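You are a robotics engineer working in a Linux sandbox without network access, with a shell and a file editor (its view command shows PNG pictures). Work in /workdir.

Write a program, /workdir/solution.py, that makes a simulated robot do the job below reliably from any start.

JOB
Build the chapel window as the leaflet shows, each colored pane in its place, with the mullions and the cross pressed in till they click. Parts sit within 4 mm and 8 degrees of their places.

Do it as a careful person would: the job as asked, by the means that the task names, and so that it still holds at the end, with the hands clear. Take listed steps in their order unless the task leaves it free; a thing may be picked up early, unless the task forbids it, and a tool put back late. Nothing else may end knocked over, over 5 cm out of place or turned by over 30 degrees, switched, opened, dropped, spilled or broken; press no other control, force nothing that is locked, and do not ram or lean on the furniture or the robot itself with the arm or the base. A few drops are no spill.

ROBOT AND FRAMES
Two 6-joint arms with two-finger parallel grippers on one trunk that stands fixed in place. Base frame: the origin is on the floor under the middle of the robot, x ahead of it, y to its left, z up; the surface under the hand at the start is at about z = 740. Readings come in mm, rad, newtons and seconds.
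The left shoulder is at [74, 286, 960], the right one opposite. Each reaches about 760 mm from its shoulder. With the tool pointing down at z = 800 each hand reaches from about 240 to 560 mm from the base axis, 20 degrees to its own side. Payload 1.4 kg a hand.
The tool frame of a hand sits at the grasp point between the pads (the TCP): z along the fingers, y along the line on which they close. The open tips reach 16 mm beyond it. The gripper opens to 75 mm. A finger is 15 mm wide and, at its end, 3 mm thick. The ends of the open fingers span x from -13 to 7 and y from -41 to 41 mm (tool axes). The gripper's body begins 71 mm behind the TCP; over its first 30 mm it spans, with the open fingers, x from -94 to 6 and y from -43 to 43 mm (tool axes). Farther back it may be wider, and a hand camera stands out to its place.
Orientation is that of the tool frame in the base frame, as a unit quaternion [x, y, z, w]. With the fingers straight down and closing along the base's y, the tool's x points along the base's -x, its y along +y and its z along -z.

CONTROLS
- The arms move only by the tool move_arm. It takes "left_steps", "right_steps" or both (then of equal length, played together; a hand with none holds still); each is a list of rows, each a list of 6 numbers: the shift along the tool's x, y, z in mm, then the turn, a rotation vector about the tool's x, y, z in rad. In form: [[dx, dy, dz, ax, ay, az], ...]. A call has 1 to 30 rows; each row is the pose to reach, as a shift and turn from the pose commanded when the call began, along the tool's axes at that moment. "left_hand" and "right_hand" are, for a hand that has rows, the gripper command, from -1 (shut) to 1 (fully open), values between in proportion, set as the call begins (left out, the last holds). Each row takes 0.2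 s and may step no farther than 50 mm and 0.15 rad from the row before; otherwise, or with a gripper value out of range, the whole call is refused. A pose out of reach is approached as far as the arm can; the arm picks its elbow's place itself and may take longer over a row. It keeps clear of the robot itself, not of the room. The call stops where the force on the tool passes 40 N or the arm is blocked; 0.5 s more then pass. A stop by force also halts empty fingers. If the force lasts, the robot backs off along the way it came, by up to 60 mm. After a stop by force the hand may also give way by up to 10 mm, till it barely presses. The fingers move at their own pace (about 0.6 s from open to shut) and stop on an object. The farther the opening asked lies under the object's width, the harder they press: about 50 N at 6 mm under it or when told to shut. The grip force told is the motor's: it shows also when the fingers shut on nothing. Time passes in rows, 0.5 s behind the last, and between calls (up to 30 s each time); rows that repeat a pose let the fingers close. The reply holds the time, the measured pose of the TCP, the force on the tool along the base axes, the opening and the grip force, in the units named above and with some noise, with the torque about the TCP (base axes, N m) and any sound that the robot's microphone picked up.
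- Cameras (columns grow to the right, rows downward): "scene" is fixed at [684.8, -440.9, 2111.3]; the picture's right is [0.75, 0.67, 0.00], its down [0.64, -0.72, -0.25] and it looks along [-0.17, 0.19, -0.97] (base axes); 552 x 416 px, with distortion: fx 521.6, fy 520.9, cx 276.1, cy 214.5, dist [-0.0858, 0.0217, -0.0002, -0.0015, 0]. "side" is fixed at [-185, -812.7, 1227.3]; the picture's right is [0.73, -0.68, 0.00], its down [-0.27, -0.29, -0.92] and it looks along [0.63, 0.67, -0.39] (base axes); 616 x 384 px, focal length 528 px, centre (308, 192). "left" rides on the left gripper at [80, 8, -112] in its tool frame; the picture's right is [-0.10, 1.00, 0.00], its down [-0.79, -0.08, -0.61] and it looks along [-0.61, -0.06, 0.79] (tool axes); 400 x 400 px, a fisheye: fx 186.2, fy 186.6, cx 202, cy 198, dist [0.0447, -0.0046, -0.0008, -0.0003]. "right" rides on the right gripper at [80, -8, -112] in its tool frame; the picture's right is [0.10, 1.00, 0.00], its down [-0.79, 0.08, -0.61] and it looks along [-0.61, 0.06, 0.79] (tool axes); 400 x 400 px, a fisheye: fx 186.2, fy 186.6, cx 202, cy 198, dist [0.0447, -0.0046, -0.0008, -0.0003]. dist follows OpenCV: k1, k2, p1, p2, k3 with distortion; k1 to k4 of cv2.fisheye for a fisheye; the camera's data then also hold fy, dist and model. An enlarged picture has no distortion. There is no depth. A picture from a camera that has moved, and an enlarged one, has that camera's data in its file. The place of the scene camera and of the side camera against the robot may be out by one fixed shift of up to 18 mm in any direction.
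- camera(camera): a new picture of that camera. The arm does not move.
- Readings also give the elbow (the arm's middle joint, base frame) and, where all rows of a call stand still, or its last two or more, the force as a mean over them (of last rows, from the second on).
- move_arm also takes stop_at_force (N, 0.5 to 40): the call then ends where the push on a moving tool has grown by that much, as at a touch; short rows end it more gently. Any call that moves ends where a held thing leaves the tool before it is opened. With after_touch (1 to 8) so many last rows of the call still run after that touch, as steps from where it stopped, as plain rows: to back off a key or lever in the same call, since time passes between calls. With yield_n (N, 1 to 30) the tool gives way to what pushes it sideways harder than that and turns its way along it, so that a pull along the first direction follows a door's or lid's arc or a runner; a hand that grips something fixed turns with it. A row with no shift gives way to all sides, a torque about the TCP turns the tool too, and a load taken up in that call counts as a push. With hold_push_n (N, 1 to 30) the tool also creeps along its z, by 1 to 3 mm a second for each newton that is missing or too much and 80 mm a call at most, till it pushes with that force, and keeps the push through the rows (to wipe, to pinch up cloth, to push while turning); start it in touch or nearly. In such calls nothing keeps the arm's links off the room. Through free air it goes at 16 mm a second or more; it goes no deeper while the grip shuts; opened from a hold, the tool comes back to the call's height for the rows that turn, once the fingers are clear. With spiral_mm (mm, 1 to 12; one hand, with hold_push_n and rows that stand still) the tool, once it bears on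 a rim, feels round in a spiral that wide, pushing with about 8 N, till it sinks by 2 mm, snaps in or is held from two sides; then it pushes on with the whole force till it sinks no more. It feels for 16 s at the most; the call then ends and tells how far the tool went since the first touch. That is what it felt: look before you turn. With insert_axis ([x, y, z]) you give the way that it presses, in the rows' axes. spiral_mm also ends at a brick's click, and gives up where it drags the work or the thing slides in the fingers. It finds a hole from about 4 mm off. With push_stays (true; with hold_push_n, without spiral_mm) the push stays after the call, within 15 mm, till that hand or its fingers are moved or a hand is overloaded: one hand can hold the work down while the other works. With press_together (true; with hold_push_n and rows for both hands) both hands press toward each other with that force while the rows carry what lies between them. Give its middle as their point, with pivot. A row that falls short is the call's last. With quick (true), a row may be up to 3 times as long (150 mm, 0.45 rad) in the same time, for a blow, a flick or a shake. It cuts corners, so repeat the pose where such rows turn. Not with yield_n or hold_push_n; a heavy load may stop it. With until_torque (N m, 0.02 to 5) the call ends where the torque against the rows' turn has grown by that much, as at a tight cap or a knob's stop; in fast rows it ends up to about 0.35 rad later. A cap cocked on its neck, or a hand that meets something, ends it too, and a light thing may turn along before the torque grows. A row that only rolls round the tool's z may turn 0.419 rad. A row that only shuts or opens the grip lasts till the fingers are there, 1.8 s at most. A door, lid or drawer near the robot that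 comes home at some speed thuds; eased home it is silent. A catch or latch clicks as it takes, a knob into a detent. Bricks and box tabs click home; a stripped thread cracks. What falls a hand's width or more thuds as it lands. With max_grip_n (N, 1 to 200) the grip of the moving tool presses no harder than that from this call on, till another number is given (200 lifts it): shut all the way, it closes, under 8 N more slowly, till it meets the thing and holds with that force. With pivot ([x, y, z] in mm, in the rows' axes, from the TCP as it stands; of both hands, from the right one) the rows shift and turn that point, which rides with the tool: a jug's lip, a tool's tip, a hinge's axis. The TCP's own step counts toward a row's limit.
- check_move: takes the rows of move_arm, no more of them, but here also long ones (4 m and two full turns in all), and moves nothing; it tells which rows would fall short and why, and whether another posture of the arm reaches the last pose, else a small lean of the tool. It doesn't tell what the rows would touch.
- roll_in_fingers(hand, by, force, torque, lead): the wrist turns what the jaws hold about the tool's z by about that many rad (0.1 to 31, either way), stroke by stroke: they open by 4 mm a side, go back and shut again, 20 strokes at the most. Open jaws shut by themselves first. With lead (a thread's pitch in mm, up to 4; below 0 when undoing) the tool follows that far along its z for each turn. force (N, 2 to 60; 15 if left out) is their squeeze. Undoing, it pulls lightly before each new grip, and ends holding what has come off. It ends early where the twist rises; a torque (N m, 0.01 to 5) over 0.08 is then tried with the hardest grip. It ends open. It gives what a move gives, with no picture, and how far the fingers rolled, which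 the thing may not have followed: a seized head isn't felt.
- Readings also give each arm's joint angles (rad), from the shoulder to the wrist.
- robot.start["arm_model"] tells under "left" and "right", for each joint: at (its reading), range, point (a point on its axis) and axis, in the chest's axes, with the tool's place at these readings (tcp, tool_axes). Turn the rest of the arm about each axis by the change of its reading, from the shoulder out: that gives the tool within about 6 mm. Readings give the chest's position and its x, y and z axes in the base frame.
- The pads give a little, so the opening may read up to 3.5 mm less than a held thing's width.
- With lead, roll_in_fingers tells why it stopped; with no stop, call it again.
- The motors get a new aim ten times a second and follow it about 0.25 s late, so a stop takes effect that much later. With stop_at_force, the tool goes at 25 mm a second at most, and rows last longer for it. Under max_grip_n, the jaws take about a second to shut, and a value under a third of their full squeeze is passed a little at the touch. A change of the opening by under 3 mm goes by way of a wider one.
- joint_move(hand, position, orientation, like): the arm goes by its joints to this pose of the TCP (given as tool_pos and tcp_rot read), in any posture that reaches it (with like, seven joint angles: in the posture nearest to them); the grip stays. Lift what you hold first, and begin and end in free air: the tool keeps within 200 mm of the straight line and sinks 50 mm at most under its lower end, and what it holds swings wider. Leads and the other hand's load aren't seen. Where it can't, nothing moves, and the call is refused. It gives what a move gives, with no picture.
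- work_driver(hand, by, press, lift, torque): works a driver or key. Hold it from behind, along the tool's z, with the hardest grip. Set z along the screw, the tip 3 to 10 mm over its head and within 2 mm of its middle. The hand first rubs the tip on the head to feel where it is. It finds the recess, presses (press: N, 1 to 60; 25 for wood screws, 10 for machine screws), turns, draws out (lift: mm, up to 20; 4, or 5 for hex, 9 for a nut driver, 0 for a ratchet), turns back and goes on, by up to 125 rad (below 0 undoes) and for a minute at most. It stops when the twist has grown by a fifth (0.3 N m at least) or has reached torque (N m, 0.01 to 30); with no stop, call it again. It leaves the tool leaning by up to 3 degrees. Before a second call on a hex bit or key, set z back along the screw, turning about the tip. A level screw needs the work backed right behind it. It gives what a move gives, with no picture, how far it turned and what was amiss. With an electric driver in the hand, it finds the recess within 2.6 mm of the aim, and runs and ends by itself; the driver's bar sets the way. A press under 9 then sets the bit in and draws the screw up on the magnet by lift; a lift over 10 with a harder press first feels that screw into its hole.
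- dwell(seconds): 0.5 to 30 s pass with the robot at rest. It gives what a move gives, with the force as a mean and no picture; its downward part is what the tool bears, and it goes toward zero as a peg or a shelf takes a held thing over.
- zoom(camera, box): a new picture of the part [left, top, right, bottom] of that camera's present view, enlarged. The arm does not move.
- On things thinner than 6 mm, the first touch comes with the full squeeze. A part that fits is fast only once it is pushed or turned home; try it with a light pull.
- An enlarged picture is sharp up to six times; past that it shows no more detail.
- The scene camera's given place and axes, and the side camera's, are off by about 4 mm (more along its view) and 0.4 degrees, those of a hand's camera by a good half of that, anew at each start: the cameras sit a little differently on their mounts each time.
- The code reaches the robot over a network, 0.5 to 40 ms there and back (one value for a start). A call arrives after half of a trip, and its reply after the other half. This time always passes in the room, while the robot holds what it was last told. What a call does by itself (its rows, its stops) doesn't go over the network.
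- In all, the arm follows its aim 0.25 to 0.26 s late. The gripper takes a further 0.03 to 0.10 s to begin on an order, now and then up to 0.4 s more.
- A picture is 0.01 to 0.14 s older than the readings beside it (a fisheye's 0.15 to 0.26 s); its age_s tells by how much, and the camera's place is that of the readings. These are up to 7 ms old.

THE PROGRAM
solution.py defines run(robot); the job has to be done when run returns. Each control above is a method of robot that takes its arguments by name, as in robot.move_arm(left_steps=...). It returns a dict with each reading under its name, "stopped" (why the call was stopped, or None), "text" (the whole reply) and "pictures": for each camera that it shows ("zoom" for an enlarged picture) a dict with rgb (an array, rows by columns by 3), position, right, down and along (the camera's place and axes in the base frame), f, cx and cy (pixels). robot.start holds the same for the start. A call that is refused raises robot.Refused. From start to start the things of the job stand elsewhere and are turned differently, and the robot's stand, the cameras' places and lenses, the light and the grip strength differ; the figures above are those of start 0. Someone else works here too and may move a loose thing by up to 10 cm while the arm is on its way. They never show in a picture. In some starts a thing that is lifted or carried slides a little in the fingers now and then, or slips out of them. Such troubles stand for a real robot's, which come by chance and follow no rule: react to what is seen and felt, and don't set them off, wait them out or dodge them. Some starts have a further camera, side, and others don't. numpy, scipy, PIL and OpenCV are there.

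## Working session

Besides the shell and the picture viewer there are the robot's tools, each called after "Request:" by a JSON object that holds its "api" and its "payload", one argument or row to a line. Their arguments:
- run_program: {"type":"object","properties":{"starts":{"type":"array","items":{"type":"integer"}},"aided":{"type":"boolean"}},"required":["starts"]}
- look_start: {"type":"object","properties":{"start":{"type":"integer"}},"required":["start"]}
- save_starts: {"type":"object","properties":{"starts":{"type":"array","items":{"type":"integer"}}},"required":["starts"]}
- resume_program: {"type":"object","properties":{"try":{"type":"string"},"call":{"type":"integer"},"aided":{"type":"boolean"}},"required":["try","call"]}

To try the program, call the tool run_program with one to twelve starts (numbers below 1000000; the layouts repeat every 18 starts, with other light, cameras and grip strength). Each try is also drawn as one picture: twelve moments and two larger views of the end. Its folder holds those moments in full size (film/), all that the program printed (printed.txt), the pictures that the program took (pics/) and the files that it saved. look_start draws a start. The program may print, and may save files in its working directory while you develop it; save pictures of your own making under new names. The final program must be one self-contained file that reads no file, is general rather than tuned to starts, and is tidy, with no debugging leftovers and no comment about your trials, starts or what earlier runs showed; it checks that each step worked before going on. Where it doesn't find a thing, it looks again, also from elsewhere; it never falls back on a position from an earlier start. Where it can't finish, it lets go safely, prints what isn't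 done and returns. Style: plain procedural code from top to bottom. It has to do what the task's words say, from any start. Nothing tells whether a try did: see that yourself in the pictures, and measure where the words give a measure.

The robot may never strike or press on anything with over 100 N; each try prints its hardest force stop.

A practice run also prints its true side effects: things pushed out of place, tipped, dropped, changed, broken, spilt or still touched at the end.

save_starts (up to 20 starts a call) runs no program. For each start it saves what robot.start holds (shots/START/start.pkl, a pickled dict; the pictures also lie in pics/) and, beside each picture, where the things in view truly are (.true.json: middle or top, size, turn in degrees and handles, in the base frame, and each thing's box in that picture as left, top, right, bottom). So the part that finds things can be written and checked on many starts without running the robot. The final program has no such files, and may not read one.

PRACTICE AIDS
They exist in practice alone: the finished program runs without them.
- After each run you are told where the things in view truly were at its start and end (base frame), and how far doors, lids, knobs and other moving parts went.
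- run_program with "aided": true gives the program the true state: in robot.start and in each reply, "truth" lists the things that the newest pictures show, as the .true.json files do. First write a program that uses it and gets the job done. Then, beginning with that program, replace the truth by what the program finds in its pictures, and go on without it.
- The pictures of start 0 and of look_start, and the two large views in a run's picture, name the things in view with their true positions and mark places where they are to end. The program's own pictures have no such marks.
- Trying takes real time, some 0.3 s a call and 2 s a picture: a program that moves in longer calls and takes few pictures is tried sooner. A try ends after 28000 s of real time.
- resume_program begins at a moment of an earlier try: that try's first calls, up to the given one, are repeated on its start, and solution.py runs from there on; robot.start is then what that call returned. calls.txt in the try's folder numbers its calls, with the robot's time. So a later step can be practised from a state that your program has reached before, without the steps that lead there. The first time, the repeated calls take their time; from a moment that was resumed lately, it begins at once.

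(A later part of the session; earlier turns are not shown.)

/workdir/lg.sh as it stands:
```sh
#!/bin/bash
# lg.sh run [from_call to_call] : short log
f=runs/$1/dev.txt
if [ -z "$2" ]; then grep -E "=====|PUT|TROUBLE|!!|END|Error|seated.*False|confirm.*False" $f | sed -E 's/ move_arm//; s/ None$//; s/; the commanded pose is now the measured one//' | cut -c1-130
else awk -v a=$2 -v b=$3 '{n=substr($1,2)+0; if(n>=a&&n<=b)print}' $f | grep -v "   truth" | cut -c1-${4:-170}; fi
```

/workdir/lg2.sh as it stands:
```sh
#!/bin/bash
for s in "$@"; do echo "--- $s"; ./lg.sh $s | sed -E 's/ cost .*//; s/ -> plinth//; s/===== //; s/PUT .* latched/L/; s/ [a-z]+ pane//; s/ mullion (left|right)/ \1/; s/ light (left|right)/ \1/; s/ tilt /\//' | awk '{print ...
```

```bash
cd /workdir; cat src/p7_job.py
```

```text
# ---------------------------------------------------------------- handling a part

def top_of(name):
    return apply(things[name]["pose"], [(0, 0, SHAPES[things[name]["shape"]]["points"][:, 2].max())])[0]


def inspect(arm, name):
    """Look at a part that stands ahead of the hand."""
    view, base = picture(arm), things[name]["base"]
    if not sight(arm, base, [view]):
        raise Trouble(f"the {base} is not where it was", base)
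    turned = things[name]["pose"] @ turn(Z, np.pi / 2)
    if base == "holder" and gold_covered(view, turned) > gold_covered(view, things[name]["pose"]):
        things[name]["pose"] = turned
        raise Trouble("the cross stands the other way")
    play = {0: (0.8, 0.6, 0.1, 0.02, 0.01, 0.02)}
    if base != name and not refit(name, [view], things[name]["pose"] @ shift(z=8), play):
        raise Trouble(f"{name} is not in the {base}", name)


def check_grip(arm, views=None):
    """See how the held part sits in the fingers: as believed, a little off, slid down, or swung between the pads."""
    spreads = {0: (0.1, 0.1, 0.1, 0.001, 0.001, 0.001), 0.02: (1, 0.6, 1, 0.008, 0.007, 0.008),
               0.04: (1.2, 0.6, 6, 0.008, 0.01, 0.008), 0.2: (10, 0.6, 12, 0.008, 0.25, 0.008)}
    if arm.opening < arm.width / 2:
        raise Trouble(f"{arm.held} has left the hand")
    if views is None:
        view, points = picture(arm), outline_of(arm.held)
        views = [view, close_up(arm, view, points[points[:, 2] < points[:, 2].min() + 75])]
    plumb = arm.tool @ shift(z=5) @ turn(Y, np.arctan2(arm.tool[2, 0], arm.tool[2, 2]))
    seen = refit(arm.held, views, plumb, spreads)
    arm.grip = inverse(arm.tool) @ things[arm.held]["pose"]
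    return seen


def grab(move):
    """Shut the fingers on a part."""
    arm, name, width = move.arm, move.name, move.grip[1]

    def goal(rise=0.0):
        return shift(z=rise) @ things[name]["pose"] @ move.grasp

    belief.tried.append((name, arm.hand, move.grip))
    above = outline_of(name)[:, 2].max() - apply(goal(), [(6, 0, 16)])[0, 2] + 18
    travel(arm, joints_for(arm.hand, goal(above)), gape(width))
    inspect(arm, name)
    settle(arm, goal(above - 5), TIPS, 2.0, 0.03)
    slide(arm, goal(4))
    sight(arm, things[name]["base"], [picture(arm)])
    settle(arm, goal(), TIPS, 0.8, 0.015)
    if length(step_between(goal(), arm.tool)[:3]) > 6:
        raise Trouble(f"the hand does not get to {name}", name)
    shut(arm)
    if not max(0.8, width - 4.5) < arm.opening < width + 3:
        set_fingers(arm, gape(width))
        raise Trouble(f"the fingers did not close on {name}", name)
    miss = step_between(goal(), arm.tool)
    arm.held, arm.width, things[name]["base"] = name, arm.opening, arm.hand
    arm.grip = inverse(move.grasp @ from_step(miss * [1, 0, 1, 0, 1, 0]))
    for place in STEPS:
        place.part = None if place.part == name else place.part


def catches_due():
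    return sum(place.catch for place in STEPS if place.part)


def press_home(arm, catches):
    """Push straight down, harder each time, till so many catches have been heard to take; then ease off."""
    for push in (3.0, 4.5, 6.0):
        drive(arm, [joints_for(arm.hand, shift(z=-1.5) @ arm.tool)], push)
        if belief.latched >= catches:
            break
    if push > 3:
        drive(arm, [arm.joints], 3.0)


def press_on_top(arm, name):
    """Press a part home with the shut finger tips."""
    shut(arm)
    corners = np.array([(6, 0, 15.6), (-7.4, 0, 15.6)])
    tip = corners[apply(arm.tool, corners)[:, 2].argmin()]
    goal = shift(*top_of(name) - apply(arm.tool, [tip])[0]) @ arm.tool
    for _ in range(3):
        slide(arm, shift(z=6) @ goal)
        settle(arm, shift(z=4) @ goal, tip, 1.0, 0.05)
        slide(arm, goal)
        press_home(arm, catches_due())
        if belief.latched >= catches_due():
            break
    lift(arm, 25)


def let_go(arm, place):
    """Open the fingers, draw back, and check that the part sits in its place."""
    name, arm.held = arm.held, None
    things[name].update(base="plinth", pose=place_pose(place))
    place.part = name
    set_fingers(arm, arm.width + 10)
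    lift(arm, 50)
    if not is_seated(arm, name):
        things[name]["pose"], place.part = place_pose(place, place.entry), None
        raise Trouble(f"{name} does not sit in its place", name)


def is_seated(arm, name):
    """Look at a part that was just let go: from where the hand is, and then from other sides."""
    for swing in (None, 0.0, 0.7, -0.7):
        arm, view = (arm, picture(arm)) if swing is None else look_over(middle_of(name), 230, swing, 30 * DEG)
        if not sight(arm, "plinth", [view]):
            continue
        seat, views = things[name]["pose"], [view, close_up(arm, view, outline_of(name))]
        seen = refit(name, views, seat, {0: (1, 1, 1.5, 0.02, 0.02, 0.02), 0.04: (2, 2, 6, 0.05, 0.05, 0.03)}, 0.5)
        off = abs(outline_of(name) - apply(seat, SHAPES[things[name]["shape"]]["points"]))
        if not seen or off.max() > 3.5 or kind_of(name) in ("pane", "mullion"):
            things[name]["pose"] = seat
        if seen and off.max() < {"cross": 6, "mullion": 12}.get(kind_of(name), 3.5):
            return True
    return False


def best_twist(arm, place):
    """The turn, among those that leave the held part as it is, with which it goes to a place best."""
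    turns = SYMMETRIES[kind_of(arm.held)]
    costs = working_costs(arm, place_pose(place, place.release + 2) @ turns @ inverse(arm.grip), arm.width + 10, 0.2)
    if not np.isfinite(costs.min()):
        raise Trouble(f"{arm.held} can't be put there as it is held")
    return turns[costs.argmin()]


def leave(arm, spot):
    """Lower the held part till it is felt to touch the table, and leave it there."""
    name, pose = arm.held, spot.pose @ best_twist(arm, spot)
    belief.worked_at = spot.pose[:3, 3]
    travel(arm, joints_for(arm.hand, shift(z=28) @ pose @ inverse(arm.grip)))
    check_grip(arm)
    sight_racks(arm, picture(arm), spot.pose[:3, 3])
    slide(arm, shift(z=14) @ pose @ inverse(arm.grip))
    settle(arm, shift(z=11) @ pose @ inverse(arm.grip), TIPS, 2.0, 0.012)
    for drop in (8, 7, 7, 7):
        height = middle_of(name)[2]
        dip(arm, middle_of(name), drop, 0.8)
        if height - middle_of(name)[2] < drop - 3:
            break
    arm.held, things[name]["base"] = None, name
    set_down(name, shift(*(things[name]["pose"] - pose)[:2, 3]) @ pose)
    doubt(name, [4, 4, 0, 0, 0, 0.04])
    set_fingers(arm, arm.width + 10)
    lift(arm, 50)


# The tries at lowering a part that is let fall: how far past its mark to aim, the push, and how far short will do.
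# A pane has to be inside its grooves, but only just: deeper down it would lever a mullion out of its catch.
DIPS = {"pane": [(beyond, 0, 2.2) for beyond in (-2.0, -0.7, 0.6, 1.9, 3.5)],
        "gable": [(0, 0, 2.2), (0, 0, 3.3), (0, 0.3, 3.3)]}


def put(arm, place):
    """Take the held part to its place in the window, guided by the hand's camera, and leave it there."""
    name, twist = arm.held, best_twist(arm, place)
    foot, dropped = apply(inverse(twist), [(0, 0, 0)]), place.release > 0 and not place.catch

    def goal(rise):
        return place_pose(place, rise) @ twist @ inverse(arm.grip)

    def foot_now():
        return apply(things[name]["pose"], foot)[0]

    def height():
        return foot_now()[2] - place_pose(place)[2, 3]

    def look():
        view = picture(arm)
        mouth = apply(place_pose(place, place.entry), circle(place.span, 0, corners=8))
        views = [view, close_up(arm, view, np.vstack([mouth, outline_of(name) if dropped else foot_now()]))]
        if not check_grip(arm, views):
            raise Trouble(f"{name} is not seen in the hand")
        if not sight(arm, "plinth", views):
            raise Trouble("the plinth is not where it was", "plinth")
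        if place.on == "gable":
            refit("gable", views, things["gable"]["pose"], {0: (1.2, 0.6, 0.3, 0.01, 0.002, 0.005)})

    def line_up(aside):
        slide(arm, goal(place.entry + 9))
        for count in range(5):
            lean, away = shoulder_lean(arm, foot_now()), unit((foot_now() - (arm.tool @ arm.mount)[:3, 3])[:2])
            across = lean * min(8.5, place.entry + 7 - place.release) + aside * away
            was_there = settle(arm, shift(*across) @ goal(place.entry + 6), apply(arm.grip, foot)[0], 0.7, 0.012, lean)
            if count and was_there:
                break
            look()

    def enter():
        low = max(place.release, place.entry - 7)
        for beyond, push, slack in DIPS.get(kind_of(name), [(0, 0.8, 2.2), (0, 2.0, 2.2)]):
            dip(arm, foot_now(), height() - low + beyond, push)
            if height() < low + slack or belief.latched > catches_due():
                return True
        return False

    belief.worked_at = place_pose(place)[:3, 3]
    asides = (-40, 40) if name == "gable" and abs(arm.grip[1, 1]) > 0.7 else (0,)
    hovers = joints_for(arm.hand, goal(place.entry + 25) @ shift(y=np.array(asides)))
    travel(arm, hovers[leeway(hovers).argmax()])
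    if name == "cross":
        shut(arm, GENTLE)
    look()
    for aside in (0.0, 0.0, 1.4, -1.4):
        line_up(aside)
        if enter():
            break
    else:
        raise Trouble(f"{name} does not go in")
    if place.catch and not place.release:
        slide(arm, goal(0))
        press_home(arm, catches_due() + 1)
    let_go(arm, place)
    if place.catch and place.release:
        press_on_top(arm, name)


def carry_out(move):
    """Pick a part up and take it to the window, or to a spot on the table."""
    grab(move)
    slide(move.arm, shift(z=45) @ move.arm.tool)
    check_grip(move.arm)
    (put if move.place.on else leave)(move.arm, move.place)


# ---------------------------------------------------------------- the job

LIGHT_STEPS = [make_place("light", shift(*at, PLINTH_TOP - RECESS_DEPTH), "plinth", RECESS_DEPTH, span=25)
               for at in RECESSES]
MULLION_STEPS = [make_place("mullion", shift(*at, PLINTH_TOP - SOCKET_DEPTH), "plinth", SOCKET_DEPTH, span=25,
                            catch=True) for at in SOCKETS]
PANE_STEPS = [make_place(paint + " pane", shift(x, WINDOW, z), "plinth", MULLION_TOP - z, MULLION_TOP - z - 3, span=42)
              for z, paints in zip(PLINTH_TOP + PANE_HEIGHT * np.arange(3), PANE_ROWS)
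              for x, paint in zip((-64, 0, 64), paints)]
GABLE_STEP = make_place("gable", shift(0, WINDOW, MULLION_TOP - GABLE_DEPTH), "plinth", GABLE_DEPTH, GABLE_DEPTH + 1.5,
                        span=110)
CROSS_STEP = make_place("cross", shift(z=GABLE_TOP - BOSS_DEPTH), "gable", BOSS_DEPTH, 5.0, span=22, catch=True)
STEPS = [*LIGHT_STEPS, *MULLION_STEPS, *PANE_STEPS, GABLE_STEP, CROSS_STEP]
MOST_STEPS, MOST_FAILURES, TRIES_PER_GRASP = 120, 10, 3
MOST_PRESSES, PRESSES_PER_ROUND = 15, 6


def loose_parts(shape_name):
    placed = [place.part for place in STEPS]
    return [name for name, thing in things.items() if thing["shape"] == shape_name and name not in placed]


def cost_of_taking(name):
    ways = holds(name, things[name]["pose"], 1.0)
    return min((costs + grasps_for(*grip)[1]).min() for (_, grip), costs in ways.items())


def behind_the_window(name):
    """Whether the window, once it stands, will be in the way of taking a part."""
    unhindered = cost_of_taking(name)
    things["window"] = {"shape": "window", "pose": things["plinth"]["pose"], "base": "window"}
    hindered = cost_of_taking(name)
    del things["window"]
    return hindered > unhindered + 1.5


def next_move(place):
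    """The next move towards filling a place: straight there, by way of the table, or to make room."""
    gable_moves = sum(name == "gable" for name, _, _ in belief.tried)
    if place is MULLION_STEPS[0] and gable_moves < 3 and behind_the_window("gable"):
        move = move_by_table(["gable"], GABLE_STEP)
        if np.isfinite(move.cost):
            return move
    names = loose_parts(place.shape)
    for care in (1.0, 0.3):
        move = cheapest(direct_move(name, place, care) for name in names)
        if move.cost > 1.8:
            move = cheapest([move, move_by_table(names, place, care)])
        for name in names:
            if not np.isfinite(move.cost):
                points = [things[name]["pose"][:3, 3], place_pose(place)[:3, 3]]
                others = in_the_way(name, place, [other for other in loose_parts("mullion") if other != name], care)
                move = move_by_table(others, MULLION_STEPS[-1], care, points) if others else move
        if np.isfinite(move.cost):
            return move
    raise Trouble(f"no hand can take a {place.shape} to its place", names[0])


def set_aside(arm):
    """Leave the held part on the table, upright if that can be done."""
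    spots = free_spots(arm.held, True)
    poses = np.array([spot.pose for spot in spots]).reshape(-1, 1, 4, 4) @ SYMMETRIES[kind_of(arm.held)]
    costs = (working_costs(arm, poses @ inverse(arm.grip), gape(arm.width)) + 4 * (1 - poses[..., 2, 2])).min(1)
    if not np.isfinite(costs).any():
        raise Trouble(f"there is no spot for {arm.held}")
    leave(arm, spots[costs.argmin()])


def loosest_mullion():
    """The place whose mullion stands farthest from true; those that were pressed again already count less."""
    places, offs = [place for place in MULLION_STEPS if place.part], []
    arm, view = look_over(np.mean([top_of(place.part) for place in places], 0) - [0, 0, 50], 260, slant=35 * DEG)
    if not sight(arm, "plinth", [view]):
        raise Trouble("the plinth is not where it was", "plinth")
    for place in places:
        seat = things[place.part]["pose"] = place_pose(place)
        top = top_of(place.part)
        refit(place.part, [view, close_up(arm, view, [top - [0, 0, 25]])], seat @ shift(z=8),
              {0: (0.3, 0.3, 1, 0.006, 0.006, 0.01), 0.04: (0.3, 0.3, 1, 0.04, 0.04, 0.02)})
        offs.append(top_of(place.part) - top)
    scores = [min(length(off), 3) - length((top_of(place.part) - belief.worked_at)[:2]) / 100
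              - 2 * belief.reseated.count(place.part) for place, off in zip(places, offs)]
    return places[np.argmax(scores)]


def press_cross():
    """Come down on the cross once more with the shut finger tips, wherever the gable stands."""
    poses, costs = grasps_for(0, 0, 0, 0, 0, 0, 0)
    tools = shift(*top_of("gable") + [0, 0, 6]) @ turn(Z, np.arange(0, 360, 30) * DEG)[:, None] @ poses
    ways = [(arm, working_costs(arm, tools, 0) + costs) for arm in arms.values()]
    arm, costs = min(ways, key=lambda way: way[1].min())
    if np.isfinite(costs.min()):
        travel(arm, joints_for(arm.hand, shift(z=25) @ tools.reshape(-1, 4, 4)[costs.argmin()]), 20)
        inspect(arm, "gable")
        press_on_top(arm, "gable")


def secure():
    """A catch has let go or never took: press the cross again, or the likeliest mullion, with the gable off."""
    if len(belief.reseated) >= MOST_PRESSES:
        raise Trouble("a catch is open")
    if CROSS_STEP.part and len(belief.reseated) % PRESSES_PER_ROUND == 0:
        things["gable"]["shape"] = GABLE_STEP.shape = "crown"
        things.pop("cross", None)
        belief.reseated.append("cross")
        press_cross()
        return
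    if GABLE_STEP.part:
        move = move_by_table(["gable"], GABLE_STEP)
        move = move if np.isfinite(move.cost) else move_by_table(["gable"], GABLE_STEP, care=0.3)
        if not np.isfinite(move.cost):
            raise Trouble("no hand can take the gable off")
        carry_out(move)
        return
    place, catches = loosest_mullion(), belief.latched + 1
    belief.reseated.append(place.part)
    move = direct_move(place.part, place, widths=[18])
    move = move if move.cost < 2.5 else direct_move(place.part, place)
    if np.isfinite(move.cost):
        grab(move)
        slide(move.arm, place_pose(place) @ inverse(move.arm.grip))
        press_home(move.arm, catches)
        let_go(move.arm, place)


def recover(trouble):
    """Take the hands out of the work, and note what has to be looked for."""
    if trouble.missing and trouble.missing not in belief.lost:
        belief.lost.append(trouble.missing)
    for arm in arms.values():
        if arm.held:
            shut(arm)
        if arm.held and arm.opening < arm.width / 2:
            name, arm.held = arm.held, None
            belief.lost.insert(0, name)
            things[name]["base"] = name
            move_things([name], shift(z=min(0, TABLE + RACK_FLOOR - outline_of(name)[:, 2].min())))
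        for place in MULLION_STEPS:
            if arm.held and length((things[arm.held]["pose"] - place_pose(place))[:3, 3]) < 4:
                let_go(arm, place)
        if clearance(arm.hand, arm.joints, arm.opening, load_of(arm)) < 15:
            lift(arm, 40)


def take_step(keep_grasp):
    """Do the next thing that the job needs; False when there is none left.

    A part that is still held after a failure is tried again as it is, or set down for a new grasp.
    """
    place = next((place for place in STEPS if not place.part), None)
    carrier = next((arm for arm in arms.values() if arm.held), None)
    if "plinth" not in things:
        survey()
    elif belief.lost:
        (search_rack if belief.lost[0] in RACKS else search_part)(belief.lost[0])
        belief.lost.pop(0)
    elif loose_parts("tinted pane"):
        name_panes()
    elif carrier and things[carrier.held]["shape"] == place.shape and keep_grasp:
        put(carrier, place)
    elif carrier:
        set_aside(carrier)
    elif belief.latched < catches_due():
        secure()
    elif place:
        belief.reseated.clear()
        carry_out(next_move(place))
    else:
        return False
    return True


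def finish(robot):
    """Set down what is still held, take the hands away, and tell what is not done."""
    for arm in arms.values():
        try:
            if arm.held:
                set_aside(arm)
            travel(arm, PARKED)
        except (Trouble, robot.Refused, ValueError, cv2.error) as error:
            print("The", arm.hand, "hand could not get clear:", error)
    left = [place.shape for place in STEPS if not place.part]
    if left:
        print("Not in place:", ", ".join(left))
    if belief.latched < catches_due():
        print("Not all catches have clicked home.")


def run(robot):
    wake(robot)
    trouble, failures, done = None, 0, 0
    for _ in range(MOST_STEPS):
        try:
            if trouble:
                recover(trouble)
            trouble = None
            if not take_step(keep_grasp=failures % TRIES_PER_GRASP > 0):
                break
        except (Trouble, robot.Refused, ValueError, cv2.error) as error:
            trouble, failures = error if isinstance(error, Trouble) else Trouble(str(error)), failures + 1
        filled = sum(bool(place.part) for place in STEPS)
        if filled > done:
            done, failures = filled, 0
        if failures > MOST_FAILURES:
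            break
    if trouble:
        print("Given up:", trouble)
    finish(robot)
```

```bash
cd /workdir; ./lg2.sh 036_start82 036_start68; grep TROUBLE runs/036_start{66,70,74,75,78,87}/dev.txt | cut -c1-200
```

```text
--- 036_start82
[31] light 2 left 38/24 ; [60] L 0
[61] mullion 3 mullion -> [325. 180.] left 16/24 ; [82] L 0
[83] light 1 left 38/36 ; [95] TROUBLE there is no free way for the left arm | missing None [('light 1', 36.2), (None, 75.0)]
[101] TROUBLE there is no free way for the left arm | missing None [('light 1', 36.2), (None, 75.0)]
[126] L 0
[126] mullion 3 left 18/24 ; [153] !! snap ; [157] L 1
[158] mullion 2 mullion -> [452. 390.] left 16/24 ; [179] L 1
[179] mullion 2 left 18/24 ; [207] !! snap ; [211] L 2
[212] mullion 1 mullion -> [395. 553.] left 16/24 ; [234] L 2
[234] mullion 1 left 18/24 ; [260] !! snap ; [264] L 3
[265] mullion 4 mullion -> [453. -18.] left 16/36 ; [286] L 3
[286] mullion 4 right 16/64 ; [321] !! snap ; [325] L 4
[325] pane 4 right 56/48 ; [350] !! thud ; [353] L 4
[353] pane 9 right 56/48 ; [383] L 4
[384] pane 2 -> [ 333. -215.] right 56/24 ; [411] L 4
[411] pane 2 left 5/40 ; [435] !! thud ; [444] L 4
[444] pane 6 right 56/48 ; [469] L 4
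[469] pane 3 right 56/44 ; [512] L 4
[513] pane 7 right 56/52 ; [548] L 4
[548] pane 8 right 56/48 ; [589] L 4
[589] pane 5 right 56/48 ; [618] L 4
[619] pane 1 -> [ 330. -208.] right 56/24 ; [640] L 4
[640] pane 1 left 5/40 ; [678] L 4
[678] gable gable left 30/32 ; [701] L 4
[701] cross cross -> gable left 10/40 ; [760] TROUBLE cross does not go in | missing None [('cross', 9.9), (None, 65.6)]
[804] TROUBLE cross does not go in | missing None [('cross', 10.0), (None, 65.6)]
[839] !! thud ; [852] seated cross False ; [852] TROUBLE cross does not sit in its place | missing cross [(None, 19.0), (None, 65.6)]
[885] TROUBLE no hand can take a cross to its place | missing cross [(None, 19.0), (None, 65.6)]
[896] TROUBLE no hand can take a cross to its place | missing cross [(None, 19.0), (None, 65.6)]
[907] TROUBLE no hand can take a cross to its place | missing cross [(None, 19.0), (None, 65.6)]
[918] TROUBLE no hand can take a cross to its place | missing cross [(None, 19.0), (None, 65.6)]
[929] TROUBLE no hand can take a cross to its place | missing cross [(None, 19.0), (None, 65.6)]
[940] TROUBLE no hand can take a cross to its place | missing cross [(None, 19.0), (None, 65.6)]
[951] TROUBLE no hand can take a cross to its place | missing cross [(None, 19.0), (None, 65.6)]
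[965] END latched 4 filled 16 t 1804.1
--- 036_start68
[34] light 1 left 38/24 ; [70] L 0
[71] light 2 left 38/16 ; [105] L 0
[105] mullion 1 left 16/64 ; [130] !! snap ; [135] L 1
[135] mullion 2 left 16/52 ; [158] !! snap ; [162] L 2
[162] mullion 3 left 16/36 ; [189] !! snap ; [194] L 3
[194] mullion 4 left 16/24 ; [218] !! snap ; [222] L 4
[222] pane 4 right 56/32 ; [258] L 4
[258] pane 9 right 56/32 ; [296] L 4
[296] pane 2 right 56/32 ; [316] !! thud ; [319] L 4
[319] pane 6 right 56/32 ; [346] !! thud ; [349] L 4
[349] pane 3 right 56/36 ; [378] L 4
[378] pane 7 right 56/44 ; [408] !! thud ; [424] 7 False ; [424] TROUBLE pane 7 does not sit in its place | 7 [(None, 25.0), (None, 65.6)]
[472] TROUBLE pane 7 was not found | 7 [(None, 25.0), (None, 65.6)]
[517] TROUBLE pane 7 was not found | 7 [(None, 25.0), (None, 65.6)]
[562] TROUBLE pane 7 was not found | 7 [(None, 25.0), (None, 65.6)]
[607] TROUBLE pane 7 was not found | 7 [(None, 25.0), (None, 65.6)]
[652] TROUBLE pane 7 was not found | 7 [(None, 25.0), (None, 65.6)]
[697] TROUBLE pane 7 was not found | 7 [(None, 25.0), (None, 65.6)]
[742] TROUBLE pane 7 was not found | 7 [(None, 25.0), (None, 65.6)]
[787] TROUBLE pane 7 was not found | 7 [(None, 25.0), (None, 65.6)]
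[832] TROUBLE pane 7 was not found | 7 [(None, 25.0), (None, 65.6)]
[879] END latched 4 filled 11 t 2294.1
runs/036_start66/dev.txt:[755 2065s] TROUBLE the cross stands the other way | missing None [(None, 52.5), (None, 65.3)]
runs/036_start70/dev.txt:[591 1607s] TROUBLE cross does not sit in its place | missing cross [(None, 37.8), (None, 19.0)]
runs/036_start74/dev.txt:[109 317s] TROUBLE the left arm stopped: stopped in row 12 (left hand): the held thing left the tool; the commanded pose is now the measured one | missing None [('gable', 0.0)
runs/036_start75/dev.txt:[761 2087s] TROUBLE gable does not sit in its place | missing gable [(None, 37.2), (None, 65.2)]
runs/036_start78/dev.txt:[837 2308s] TROUBLE the cross stands the other way | missing None [(None, 24.1), (None, 65.5)]
runs/036_start87/dev.txt:[679 1904s] TROUBLE the cross stands the other way | missing None [(None, 24.1), (None, 14.4)]
```

```bash
cd /workdir; cat src/p5_plan.py
```

```text
# ---------------------------------------------------------------- planning

PARKED = np.array([-1.25, 0.0, 1.3, 1.2, 1.57, 0.0])

# The hand as balls: x, y, z, radius, and the way in which each moves as the fingers open.
FINGER_RINGS = [(14.5, -7.5, 3, 1.5, 1.5), (8, -12, 4, 2, 2.5), (2, -16, 4, 2.5, 3.5), (-5, -21, 5, 3, 4.5),
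                (-13, -25, 5, 4, 6), (-23, -31, 4, 6, 9), (-35, -38, 4, 9, 13), (-52, -52, 3, 13, 18)]
FINGER_BALLS = [(x, side * thick, z, radius, side) for z, inner, count, thick, radius in FINGER_RINGS
                for x in np.linspace(inner, 6 - thick, count) for side in (1, -1)]
BODY_BALLS = [(x, y, -94, 32, 0) for x in (-72, -44, -16) for y in (-28, 0, 28)] + [
    (-44, 0, -130, 42, 0), (-44, 0, -166, 45, 0), (80, 0, -112, 30, 0), (50, 0, -125, 22, 0), (20, 0, -135, 22, 0)]
BALLS = np.array(FINGER_BALLS + BODY_BALLS)
FOREARM = [(x, 0, 60) for x in (65, 125, 185, 245)]
NO_LOAD = np.zeros((0, 3))


def gaps(centres, radii, ignore):
    """How far balls are from the table and the known things, up to 40 mm."""
    radii = np.broadcast_to(radii, centres.shape[:-1])
    room = np.minimum(centres[..., 2] - TABLE - radii, 40)
    for name, thing in things.items():
        if name not in ignore and thing["base"] not in ignore:
            form = SHAPES[thing["shape"]]
            corners = apply(thing["pose"], form["points"])
            near = np.maximum(corners.min(0) - centres, centres - corners.max(0)).max(-1) - radii < room
            local = apply(inverse(thing["pose"]), centres[near])
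            for part in form["solids"]:
                outside = (local @ part["planes"][:, :3].T + part["planes"][:, 3]).max(-1, initial=-1e3)
                room[near] = np.minimum(room[near], outside - radii[near])
    return room


def ball_gaps(hand, joints, opening, load=NO_LOAD):
    """The room round the fingers, the body of the hand, the forearm and a load (points in the tool's frame)."""
    frames = links(hand, joints)
    centres = [apply(frames[-1], BALLS[:, :3] + BALLS[:, 4:] * [0, opening / 2, 0]), apply(frames[2], FOREARM),
               apply(frames[-1], load)]
    return gaps(np.concatenate(centres, -2), np.r_[BALLS[:, 3], [45] * len(FOREARM), np.zeros(len(load))], SIDE)


def clearance(hand, joints, opening, load=NO_LOAD):
    return ball_gaps(hand, joints, opening, load).min(-1)


def load_of(arm):
    if not arm.held:
        return NO_LOAD
    points = SHAPES[things[arm.held]["shape"]]["edges"]["at"]
    return apply(arm.grip, points[::1 + len(points) // 70])


def route(arm, goal):
    """Corners of a path of joint angles that keeps clear, a hand's width or two over the table."""
    start, best, least = arm.joints, None, np.inf
    ends = clearance(arm.hand, np.array([start, goal]), arm.opening, load_of(arm))
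    for margin, scatter in itertools.product((1.0, 0.6, 0.2), (0.0, 0.1, 0.2, 0.35, 0.5, 0.7)):
        parts = np.sort(chance.beta(0.6, 0.6, (40, 2, 1)), 1)
        vias = start + (goal - start) * parts + chance.normal(size=(40, 2, 6)) * scatter
        rises = chance.uniform(0, 150, (40, 1)) * (np.arange(40) > 0)[:, None]
        vias = joints_for(arm.hand, shift(z=rises) @ tool_at(arm.hand, vias))
        for via in vias[leeway(vias).min(1) > 0][:20]:
            corners = np.array([start, *via, goal])
            rows = effort(arm.hand, corners)
            if rows.sum() > least:
                continue
            path = np.vstack([np.linspace(a, b, int(2 * n) + 3) for a, b, n in zip(corners, corners[1:], rows)])
            tools = tool_at(arm.hand, path)
            way = np.r_[0, np.cumsum(length(np.diff(tools[:, :3, 3], axis=0)))]
            wanted = np.minimum(ends[0] + 0.15 * margin * way, ends[1] + 0.15 * margin * (way[-1] - way)) - 2
            wanted = np.minimum(wanted, 8 + 14 * margin)
            room = clearance(arm.hand, path, arm.opening, load_of(arm))
            lowest = apply(tools, np.vstack([[0, 0, 16], load_of(arm)]))[..., 2].min(1)
            risk = ramp(lowest, 915, 800) + 3 * ramp(lowest, 1000, 1200) + ramp(room, 40, 15)
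            cost = rows.sum() * (1 + risk.mean())
            if (room > wanted).all() and cost < least:
                best, least = corners, cost
        if best is not None:
            return best
    raise Trouble(f"there is no free way for the {arm.hand} arm")


def travel(arm, goal, opening=None):
    """Go to joint angles through free air, with the other arm out of the way."""
    other = arms[OTHER[arm.hand]]
    if goal is not PARKED and abs(other.joints - PARKED).max() > 0.2:
        travel(other, PARKED)
    drive(arm, eased(arm.hand, route(arm, goal)), **finger_order(arm, opening))
    doubt(arm.hand, [0.003] * 6)


def viewpoint(arm, point, distance, swing, slant):
    """Joint angles from which the hand's camera sees a point past the fingers, and their cost."""
    ahead = np.arctan2(point[1] - 300 * SIDE[arm.hand], point[0] - 60)
    yaw, tilt, far = np.array(list(itertools.product(np.arange(-60, 61, 20) * DEG, np.arange(-20, 51, 10) * DEG,
                                                     (0, 40, 80, 120, 200, 300)))).T
    poses = (shift(*point) @ turn(Z, ahead + yaw) @ turn(Y, -tilt) @ DOWN @ turn(Y, -16 * DEG)
             @ shift(z=-distance - far) @ turn(Y, 16 * DEG) @ shift(*-arm.mount[:3, 3]))
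    joints = joints_for(arm.hand, poses)
    cost = abs(yaw - swing) + abs(tilt - slant) + far / 80 + 3 * ramp(leeway(joints), 0.3, 0.05)
    rows = np.flatnonzero(leeway(joints) > 0.05)
    cost[leeway(joints) <= 0.05] = np.inf
    cost[rows[clearance(arm.hand, joints[rows], arm.opening) < 30]] = np.inf
    return joints[cost.argmin()], cost.min()


# For each kind of part, the ways to hold it: the turn of the closing line from the part's y, the
# width, how low the finger tips go, where they stop if the part lies, the pad's height, a cost, and
# for a fallen part from which other side the fingers come.
GRIPS = {"light": [(0, 38, 7.5, 8, 10, 0.0, 0)],
         "mullion": [(90, 16, 119, 9, 30, 0.0, 0), (0, 18, 119, 8, 30, 0.15, 0), (90, 16, 139, 0, 10, 1.0, 0),
                     (90, 16, 50, 9, 30, 0.5, 180), (0, 18, 50, 8, 30, 0.5, 180)],
         "pane": [(90, 56, 20, 2.5, 20, 0.0, 0), (0, 5, 20, 0, 20, 1.0, 0), (90, 40, 20, 2.5, 20, 0.5, 90)],
         "gable": [(90, 28, 58, 8, 12, 0.0, 0), (0, 30, 35, 0, 25, 1.2, 0)],
         "crown": [(0, 26, 56, 0, 12, 0.0, 0)],
         "cross": [(90, 38, 39, 5, 12, 0.0, 0), (0, 10, 38, 0, 28, 0.1, 0),
                   (0, 10, 25, 5, 20, 0.5, 180), (90, 10, 25, 5, 20, 0.5, 180)]}


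def grasps_for(yaw, _width, floor, far_side, pad, cost, side):
    """Tool poses in the part's frame for one way to hold it, with their costs."""
    tilt = np.r_[np.arange(-128, 129, 8), 36, 44, 52] * DEG
    upright = np.clip(pad / 2 * np.tan(np.clip(tilt - 20 * DEG, -1, 1)), -8, 8)
    lying = np.sign(tilt) * (far_side - 1 - 6.7 * abs(np.cos(tilt)))
    wanted = np.r_[abs(tilt) < 100 * DEG, (abs(tilt) > 40 * DEG) & (far_side > 0)]
    tilt, across, extra = np.array([np.tile(tilt, 2), np.r_[upright, lying], np.repeat([0, 0.8], len(tilt))])[:, wanted]
    poses = (shift(z=floor) @ turn(Y, side * DEG) @ turn(Z, yaw * DEG) @ shift(across, 0, 6.7 * abs(np.sin(tilt)))
             @ turn(Y, -tilt) @ DOWN @ shift(0.7, 0, -15.6))
    return poses, cost + extra + abs(tilt - 22 * DEG) + 3 * ramp(tilt, 0, -40 * DEG)


def gape(width):
    return min(75, width + 14)


def working_costs(arm, tools, opening, care=1.0):
    """How awkward it is to work at tool poses and straight above them; infinite where it can't be done."""
    joints = joints_for(arm.hand, shift(z=np.array([0, 16, 55])[:, None, None]) @ tools)
    room = leeway(joints - arm.offset).min(0)
    within = room > 0.05 * care
    costs = np.where(within, 1.5 * ramp(room, 0.35, 0.05) ** 2, np.inf)
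    fingers, body = (part.min((0, 2)) for part in np.split(ball_gaps(arm.hand, joints[:, within], opening),
                                                           [len(FINGER_BALLS)], -1))
    costs[within] += np.where((fingers > 1.2 * care - 1) & (body > 4 * care), 1.5 * ramp(body, 22, 4), np.inf)
    return costs


def has_fallen(name):
    return (things[name]["pose"] @ SYMMETRIES[kind_of(name)])[:, 2, 2].max() < 0.9


def holds(name, pose, care):
    """For each arm and grip, the cost of holding a part at a pose, by symmetry and grasp."""
    at_rest, things[name]["pose"] = things[name]["pose"], pose
    poses, costs = pose @ SYMMETRIES[kind_of(name)][:, None], {}
    for hand, grip in itertools.product(SIDE, GRIPS[kind_of(name)]):
        tools = poses @ grasps_for(*grip)[0]
        if has_fallen(name) or not grip[-1]:
            costs[hand, grip] = working_costs(arms[hand], tools, gape(grip[1]), care)
        else:
            costs[hand, grip] = np.full(tools.shape[:2], np.inf)
    things[name]["pose"] = at_rest
    return costs


def cheapest(moves):
    return min(moves, key=lambda move: move.cost, default=SimpleNamespace(cost=np.inf))


def best_move(name, taking, leaving, place):
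    """The best arm and grasp that do both for taking a part and for leaving it."""
    moves = []
    for hand, grip in taking:
        grasps, costs = grasps_for(*grip)
        costs = costs + taking[hand, grip].min(0) + leaving[hand, grip].min(0)
        k = costs.argmin()
        moves.append(SimpleNamespace(cost=costs[k] + 0.5 * belief.tried.count((name, hand, grip)), name=name,
                                     arm=arms[hand], grip=grip, place=place,
                                     grasp=SYMMETRIES[kind_of(name)][taking[hand, grip][:, k].argmin()] @ grasps[k]))
    return cheapest(moves)


def make_place(shape_name, pose, on=None, entry=0.0, release=0.0, span=30.0, catch=False):
    """Where a part goes: how far above its seat it enters and is let go, and how wide the mouth is."""
    return SimpleNamespace(shape=shape_name, pose=pose, on=on, entry=entry, release=release, span=span,
                           catch=catch, part=None)


def place_pose(place, rise=0.0):
    return shift(z=rise) @ (things[place.on]["pose"] if place.on else np.eye(4)) @ place.pose


def direct_move(name, place, care=1.0, widths=None):
    taking = {(hand, grip): costs for (hand, grip), costs in holds(name, things[name]["pose"], care).items()
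              if not widths or grip[1] in widths}
    return best_move(name, taking, holds(name, place_pose(place, place.release), care), place)


def free_spots(name, or_lying, away_from=()):
    """Places on the bare table where a part can be left for a while."""
    view, shape_name, spots = scene_view(), things[name]["shape"], []
    for rest in RESTS[kind_of(name)][:3 if or_lying else 1]:
        points = apply(rest, SHAPES[shape_name]["points"])
        low, high = points.min(0), points.max(0)
        half, rest = (high - low) / 2 + 28, shift(*-(low + high)[:2] / 2, -low[2]) @ rest
        probes = [(x * half[0], y * half[1], 0) for x in np.linspace(-1, 1, 9) for y in np.linspace(-1, 1, 9)]
        poses = on_table(*chance.uniform((250, -520, -np.pi), (640, 560, np.pi), (1500, 3)).T)
        bare = (sample(paint_map(view, "table"), project(view, apply(poses, probes))) > 0.3).mean(1) > 0.95
        bare &= gaps(apply(poses @ shift(z=12), probes), 0, [name, *SIDE]).min(1) > 3
        for point in away_from:
            bare &= length(poses[:, :2, 3] - point[:2]) > 200
        spots += [make_place(shape_name, pose @ rest) for pose in poses[bare][:150]]
    return spots


def move_by_table(names, place, care=1.0, away_from=()):
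    """The first of the moves that take one of some like parts to a place, with a new grasp after each."""
    taking = {name: holds(name, things[name]["pose"], care) for name in names}
    if not any(np.isfinite(costs).any() for ways in taking.values() for costs in ways.values()):
        return cheapest([])
    spots = free_spots(names[0], any(map(has_fallen, names)), away_from)
    between = [holds(names[0], spot.pose, 1.0) for spot in spots]
    leaving = holds(names[0], place_pose(place, place.release), care)
    for _ in range(3):
        onward = [1.5 + best_move(names[0], costs, leaving, place).cost for costs in between]
        for key in leaving:
            by_spots = [costs[key] + more for costs, more in zip(between, onward)]
            leaving[key] = np.vstack([leaving[key], *by_spots]).min(0)[None]
    moves = []
    for name, (spot, costs, more) in itertools.product(names, zip(spots, between, onward)):
        moves.append(best_move(name, taking[name], costs, spot))
        moves[-1].cost += more
    return cheapest(moves)


def in_the_way(name, place, others, care):
    """Those of some other parts that are best taken away, so that a part can be taken to a place."""
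    costs = {(): np.inf}
    for gone in (gone for count in range(len(others)) for gone in itertools.combinations(others, count + 1)):
        move_things(gone, shift(z=-500))
        costs[gone] = direct_move(name, place, care).cost + 0.7 * len(gone)
        move_things(gone, shift(z=500))
    return list(min(costs, key=costs.get))
```

```bash
cd /workdir; grep -n "" runs/036_start68/dev.txt | awk -F'[][]' '{split($2,a," "); if (a[1]>=378 && a[1]<=472) print}' | cut -c1-210 | head -90; ls runs/036_start68 | head -30
```

```text
401:[378 1096s]   fit#221 pane 3 2 found 0.99 move [-0.7 -0.1  0.3] [-0.3 -0.1 -0.1]
402:[378 1096s] seated pane 3 True
403:[378 1096s] PUT pane 3 latched 4
404:[378 1096s] ===== pane 7 blue pane -> plinth right 56 tilt 44 cost 0.39
405:[380 1104s]   fit#222 pane rack 1 found 0.81 move [-0.1 -0.1  1. ] [-0.3 -0.2  0.2]
406:[380 1104s]   fit#223 pane 7 1 found 0.71 move [-0.1 -0.1  0.1] [-0.   0.   0.7]
407:[381 1106s]     settle (2.0, 0.03) (-0.3 1.0 -1.3|0.4)
408:[383 1110s]   fit#224 pane rack 1 found 0.82 move [0.3 0.8 0.1] [-0.  -0.   0.1]
409:[385 1114s]     settle (0.8, 0.015) (1.2 0.4 0.6|0.4) (0.1 0.6 -0.0|0.2)
410:[386 1116s] closed 55.4 [-0.36  0.    0.36]
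411:[389 1123s]   fit#225 pane 7 2 found 0.89 move [-0.1 -0.2 -0.1] [-0.  0. -0.]
412:[389 1123s]   fit#226 pane 7 2 found 0.89 move [-0.5 -0.4  0. ] [-0. -0. -0.]
413:[389 1123s]   fit#227 pane 7 2 found 0.89 move [-0.6 -0.3  0. ] [-0.  -0.1 -0. ]
414:[393 1138s]   fit#228 pane 7 2 found 0.89 move [-0.1 -0.1 -0. ] [-0.  0. -0.]
415:[393 1138s]   fit#229 pane 7 2 found 0.89 move [-0.5 -0.1  0.1] [-0.  -0.1 -0. ]
416:[393 1139s]   fit#230 pane 7 2 found 0.87 move [-0.6 -0.1  0.1] [ 0.  -0.2 -0.1]
417:[393 1139s]   fit#231 plinth 2 found 0.94 move [-0.1  0.9 -0.7] [ 0.1  0.1 -0. ]
418:[393 1139s]    look [-0.7  0.2  0.7] [-4.4  1.7 24.4] tilt 0.9 F[0.8 1.  0.2]
419:[402 1162s]     settle (0.7, 0.012) (-1.1 -1.6 1.8|0.3) (0.4 -0.2 -1.9|0.2) (-0.1 -0.7 -1.8|0.3) (0.4 -1.3 -1.0|0.2) (-0.4 -0.1 -1.1|0.7) (1.1 0.6 -0.1|0.4) (-0.6 -0.4 -0.8|0.2) (-0.6 -0.4 -0.7|0.2)
420:[404 1165s]   fit#232 pane 7 2 found 0.89 move [-0.1 -0.   0. ] [-0.  0.  0.]
421:[404 1166s]   fit#233 pane 7 2 found 0.89 move [-0.8 -0.   0.2] [-0.  -0.1  0. ]
422:[404 1166s]   fit#234 pane 7 2 found 0.89 move [-0.9 -0.   0.2] [-0.  -0.2  0. ]
423:[404 1167s]   fit#235 plinth 2 found 0.94 move [-0.4 -0.1 -0. ] [-0.1  0.  -0. ]
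424:[404 1167s]    look [-0.1 -0.3  0.1] [ 0.2 -0.3  5.4] tilt 0.1 F[ 1.4 -0.1 -0.2]
425:[404 1167s]     settle (0.7, 0.012) 
426:[404 1167s] over [ 0.2 -0.3  5.4] tilt 0.1 F[ 1.4 -0.1 -0.2]
427:[405 1171s] dip 0 [-0.   0.4  1.3] tilt 0.5 F[1.8 1.  0.6]
428:[405 1171s] over [-0.   0.4  1.3] tilt 0.5 F[1.8 1.  0.6]
429:[406 1174s] dip 0 [ 0.1  0.5 -0.2] tilt 0.7 F[0.2 0.3 0.2]
430:[406 1174s] over [ 0.1  0.5 -0.2] tilt 0.7 F[0.2 0.3 0.2]
431:[407 1177s] dip 0 [-0.1  0.5 -1.2] tilt 0.8 F[ 2.2  2.  -0.2]
432:[407 1177s] let go [-0.1  0.5 -1.2] tilt 0.8 F[ 2.2  2.  -0.2]
433:[408 1179s]    !! move_arm thud None
434:[410 1182s]   fit#236 plinth 1 found 0.79 move [ 0.3 -0.1 -0.7] [-0.  0. -0.]
435:[411 1184s]   fit#237 pane 7 2 found 0.00 move [0.2 0.  0.2] [ 0.2 -0.2 -0.4]
436:[411 1185s]   fit#238 pane 7 2 found 0.00 move [0.2 0.  0.3] [ 0.6 -0.6 -0.3]
437:[416 1201s]   fit#239 plinth 1 found 0.88 move [-2.5 -1.9 -1.2] [ 0.   0.1 -0.3]
438:[417 1203s]   fit#240 pane 7 2 found 0.10 move [-0.1 -0.   1.1] [-0.   2.  -0.2]
439:[417 1203s]   fit#241 pane 7 2 found 0.32 move [1. 0. 3.] [11.   0.5 -3.6]
440:[419 1208s]   fit#242 plinth 1 found 0.86 move [1.3 1.2 1.6] [-0.2 -0.2  0.3]
441:[420 1209s]   fit#243 pane 7 2 found 0.00 move [0.1 0.  0.1] [ 0.1 -0.  -0. ]
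442:[420 1210s]   fit#244 pane 7 2 found 0.00 move [ 0.2 -0.  -1.2] [ 4.8 -0.1 -0.8]
443:[423 1219s]   fit#245 plinth 1 found 0.95 move [-1.3 -0.8 -1.4] [ 0.1  0.1 -0.1]
444:[424 1221s]   fit#246 pane 7 2 found 0.00 move [0. 0. 0.] [0. 0. 0.]
445:[424 1221s]   fit#247 pane 7 2 found 0.00 move [0. 0. 0.] [0. 0. 0.]
446:[424 1221s] seated pane 7 False
447:[424 1221s] TROUBLE pane 7 does not sit in its place | missing pane 7 [(None, 25.0), (None, 65.6)]
448:[428 1226s]    truth indow plinth [463, -16, 752] z740-764 y99 t0 | ss tea light [442, -69, 776] z758-794 y-90 t0 | ss tea light [425, 29, 776] z758-794 y121 t0 | green pane [501, -74, 784] z764-804 y-80 t0
449:[430 1232s]   fit#248 plinth 1 found 0.79 move [ 0.8 -0.2  0.4] [-0.  -0.1 -0. ]
450:[430 1232s]   fit#249 mullion rack 1 found 0.95 move [-1.   0.5 -0.5] [ 0.1  0.1 -0.1]
451:[430 1232s]   fit#250 pane 7 1 found 0.08 move [-9.3 -2.9 -7.3] [-0.  -0.   0.2]
452:[430 1232s]   fit#251 pane 7 1 found 0.08 move [-11.6  -8.1  -7.7] [-0.  -0.   1.9]
453:[430 1232s]   fit#252 pane 7 1 found 0.00 move [-2.1  3.2 -2.6] [-0.   0.   2.9]
454:[430 1233s]   fit#253 pane 7 1 found 0.20 move [-7.6 -3.7 -3.6] [-0.   0.   1.6]
455:[430 1233s]   fit#254 pane 7 1 found 0.11 move [-11.6 -13.8  -2.6] [-0.   0.   1.9]
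456:[430 1233s]   fit#255 pane 7 1 found 0.00 move [-0.7  1.  -2.3] [-0. -0.  1.]
457:[430 1233s]   fit#256 pane 7 1 found 0.00 move [2.8 0.1 2. ] [ 0.  -0.   0.9]
458:[430 1233s]   fit#257 pane 7 1 found 0.11 move [-6.1  0.5 -4.4] [-0.  0. -2.]
459:[430 1233s]   fit#258 pane 7 1 found 0.00 move [-0.9  1.3 -2.1] [-0.  0.  1.]
460:[430 1233s]   fit#259 pane 7 1 found 0.11 move [-10.9 -14.8  -1.2] [-0.   0.   2.1]
461:[430 1233s]   fit#260 pane 7 1 found 0.02 move [-3.7 -0.9 -7.9] [-0.  -0.   4.2]
462:[430 1233s]   fit#261 pane 7 1 found 0.00 move [-0.3  2.6 -1.1] [-0.   0.   2.1]
463:[430 1233s]   fit#262 pane 7 1 found 0.12 move [-15.   -9.    0.2] [-0.   0.   1.5]
464:[430 1233s]   fit#263 pane 7 1 found 0.00 move [-1.5  1.7 -0.6] [-0.  -0.  -0.8]
465:[430 1233s]   fit#264 pane 7 1 found 0.00 move [0.6 1.9 1.1] [ 0.   0.  -2.2]
466:[430 1233s]   fit#265 pane 7 1 found 0.09 move [-11.3  -0.7  -6.4] [ 0.   0.  -2.1]
467:[430 1233s]   fit#266 pane 7 1 found 0.00 move [-1.3  0.1 -0.2] [-0.1  2.7 -1.1]
468:[430 1233s]   fit#267 pane 7 1 found 0.21 move [-13.7 -12.9  -3.1] [-14.1   6.4   3.7]
469:[430 1234s]   fit#268 pane 7 1 found 0.13 move [-6.2  1.2 -4.3] [-4.7  3.2  0.8]
470:[430 1234s]   fit#269 pane 7 1 found 0.21 move [-4.9 -6.1 -1. ] [-14.7   5.4   3.8]
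471:[430 1234s]   fit#270 pane 7 1 found 0.15 move [-13.8  -7.5  -8. ] [  0.4 -10.3   1.5]
472:[430 1234s]   fit#271 pane 7 1 found 0.00 move [0.3 0.1 0.3] [ 1.2  0.5 -1. ]
473:[430 1234s]   fit#272 pane 7 1 found 0.19 move [-15.4 -12.7  -5.7] [-9.7  1.4  1.8]
474:[430 1234s]   fit#273 pane 7 1 found 0.03 move [-4.2 -5.4 -0.6] [-2.1  1.8  1.5]
475:[430 1234s]   fit#274 pane 7 1 found 0.06 move [-12.   -6.4  -5.7] [-2.3  0.4  3.1]
476:[430 1234s]   fit#275 pane 7 1 found 0.07 move [-12.2 -11.8  -3.4] [-3.2  0.8  4.3]
477:[430 1234s]   fit#276 pane 7 1 found 0.22 move [-9.5 -9.3 -2.3] [-6.5  3.9  2.3]
478:[430 1234s]   fit#277 pane 7 1 found 0.16 move [-6.6  3.7 -6.9] [-12.4   5.8   3.5]
479:[430 1234s]   fit#278 pane 7 1 found 0.22 move [-11.6   2.   -8.9] [6.1 2.3 7.1]
480:[430 1235s]   fit#279 pane 7 1 found 0.00 move [-0.   1.1 -0.7] [-0.3  0.2  1. ]
481:[430 1235s]   fit#280 pane 7 1 found 0.22 move [-15.   -1.   -8.9] [-9.6  5.2  5.4]
482:[430 1235s]   fit#281 pane 7 1 found 0.21 move [-5.1 -5.  -3.9] [-4.1  2.9  6.7]
483:[434 1248s]   fit#282 plinth 1 found 0.82 move [-3.5 17.6 -1.2] [ 0.2 -0.1  2. ]
484:[437 1259s]   fit#283 plinth 1 found 0.84 move [-2.2  1.7  1. ] [-0.1 -0.1  0.6]
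485:[437 1259s] locate pane 7 [560. -43. 755.] False [   0.    0. -480.] [0. 0. 1.]
486:[442 1276s]   fit#284 plinth 1 found 0.91 move [ 0.7 -0.9  0.8] [-0.1 -0.   0.1]
487:[442 1276s]   fit#285 mullion rack 1 found 1.00 move [-0.8  0.6  0.1] [ 0.1  0.1 -0. ]
488:[442 1276s] locate pane 7 [477.  40. 755.] False [   0.    0. -480.] [0. 0. 1.]
489:[461 1342s]   fit#286 plinth 1 found 0.88 move [-0.  -1.2 -0.9] [ 0.1 -0.  -0.5]
490:[461 1342s] locate pane 7 [555.  -8. 755.] False [   0.    0. -480.] [0. 0. 1.]
calls.txt
ck0000.pkl
ck0030.pkl
ck0034.pkl
ck0070.pkl
ck0105.pkl
ck0135.pkl
ck0162.pkl
ck0194.pkl
ck0222.pkl
ck0258.pkl
ck0296.pkl
ck0319.pkl
ck0349.pkl
ck0378.pkl
ck0428.pkl
ck0476.pkl
ck0521.pkl
ck0566.pkl
ck0611.pkl
ck0656.pkl
ck0701.pkl
ck0746.pkl
ck0791.pkl
ck0836.pkl
dev.txt
end.pkl
film
film.png
fits.pkl
```

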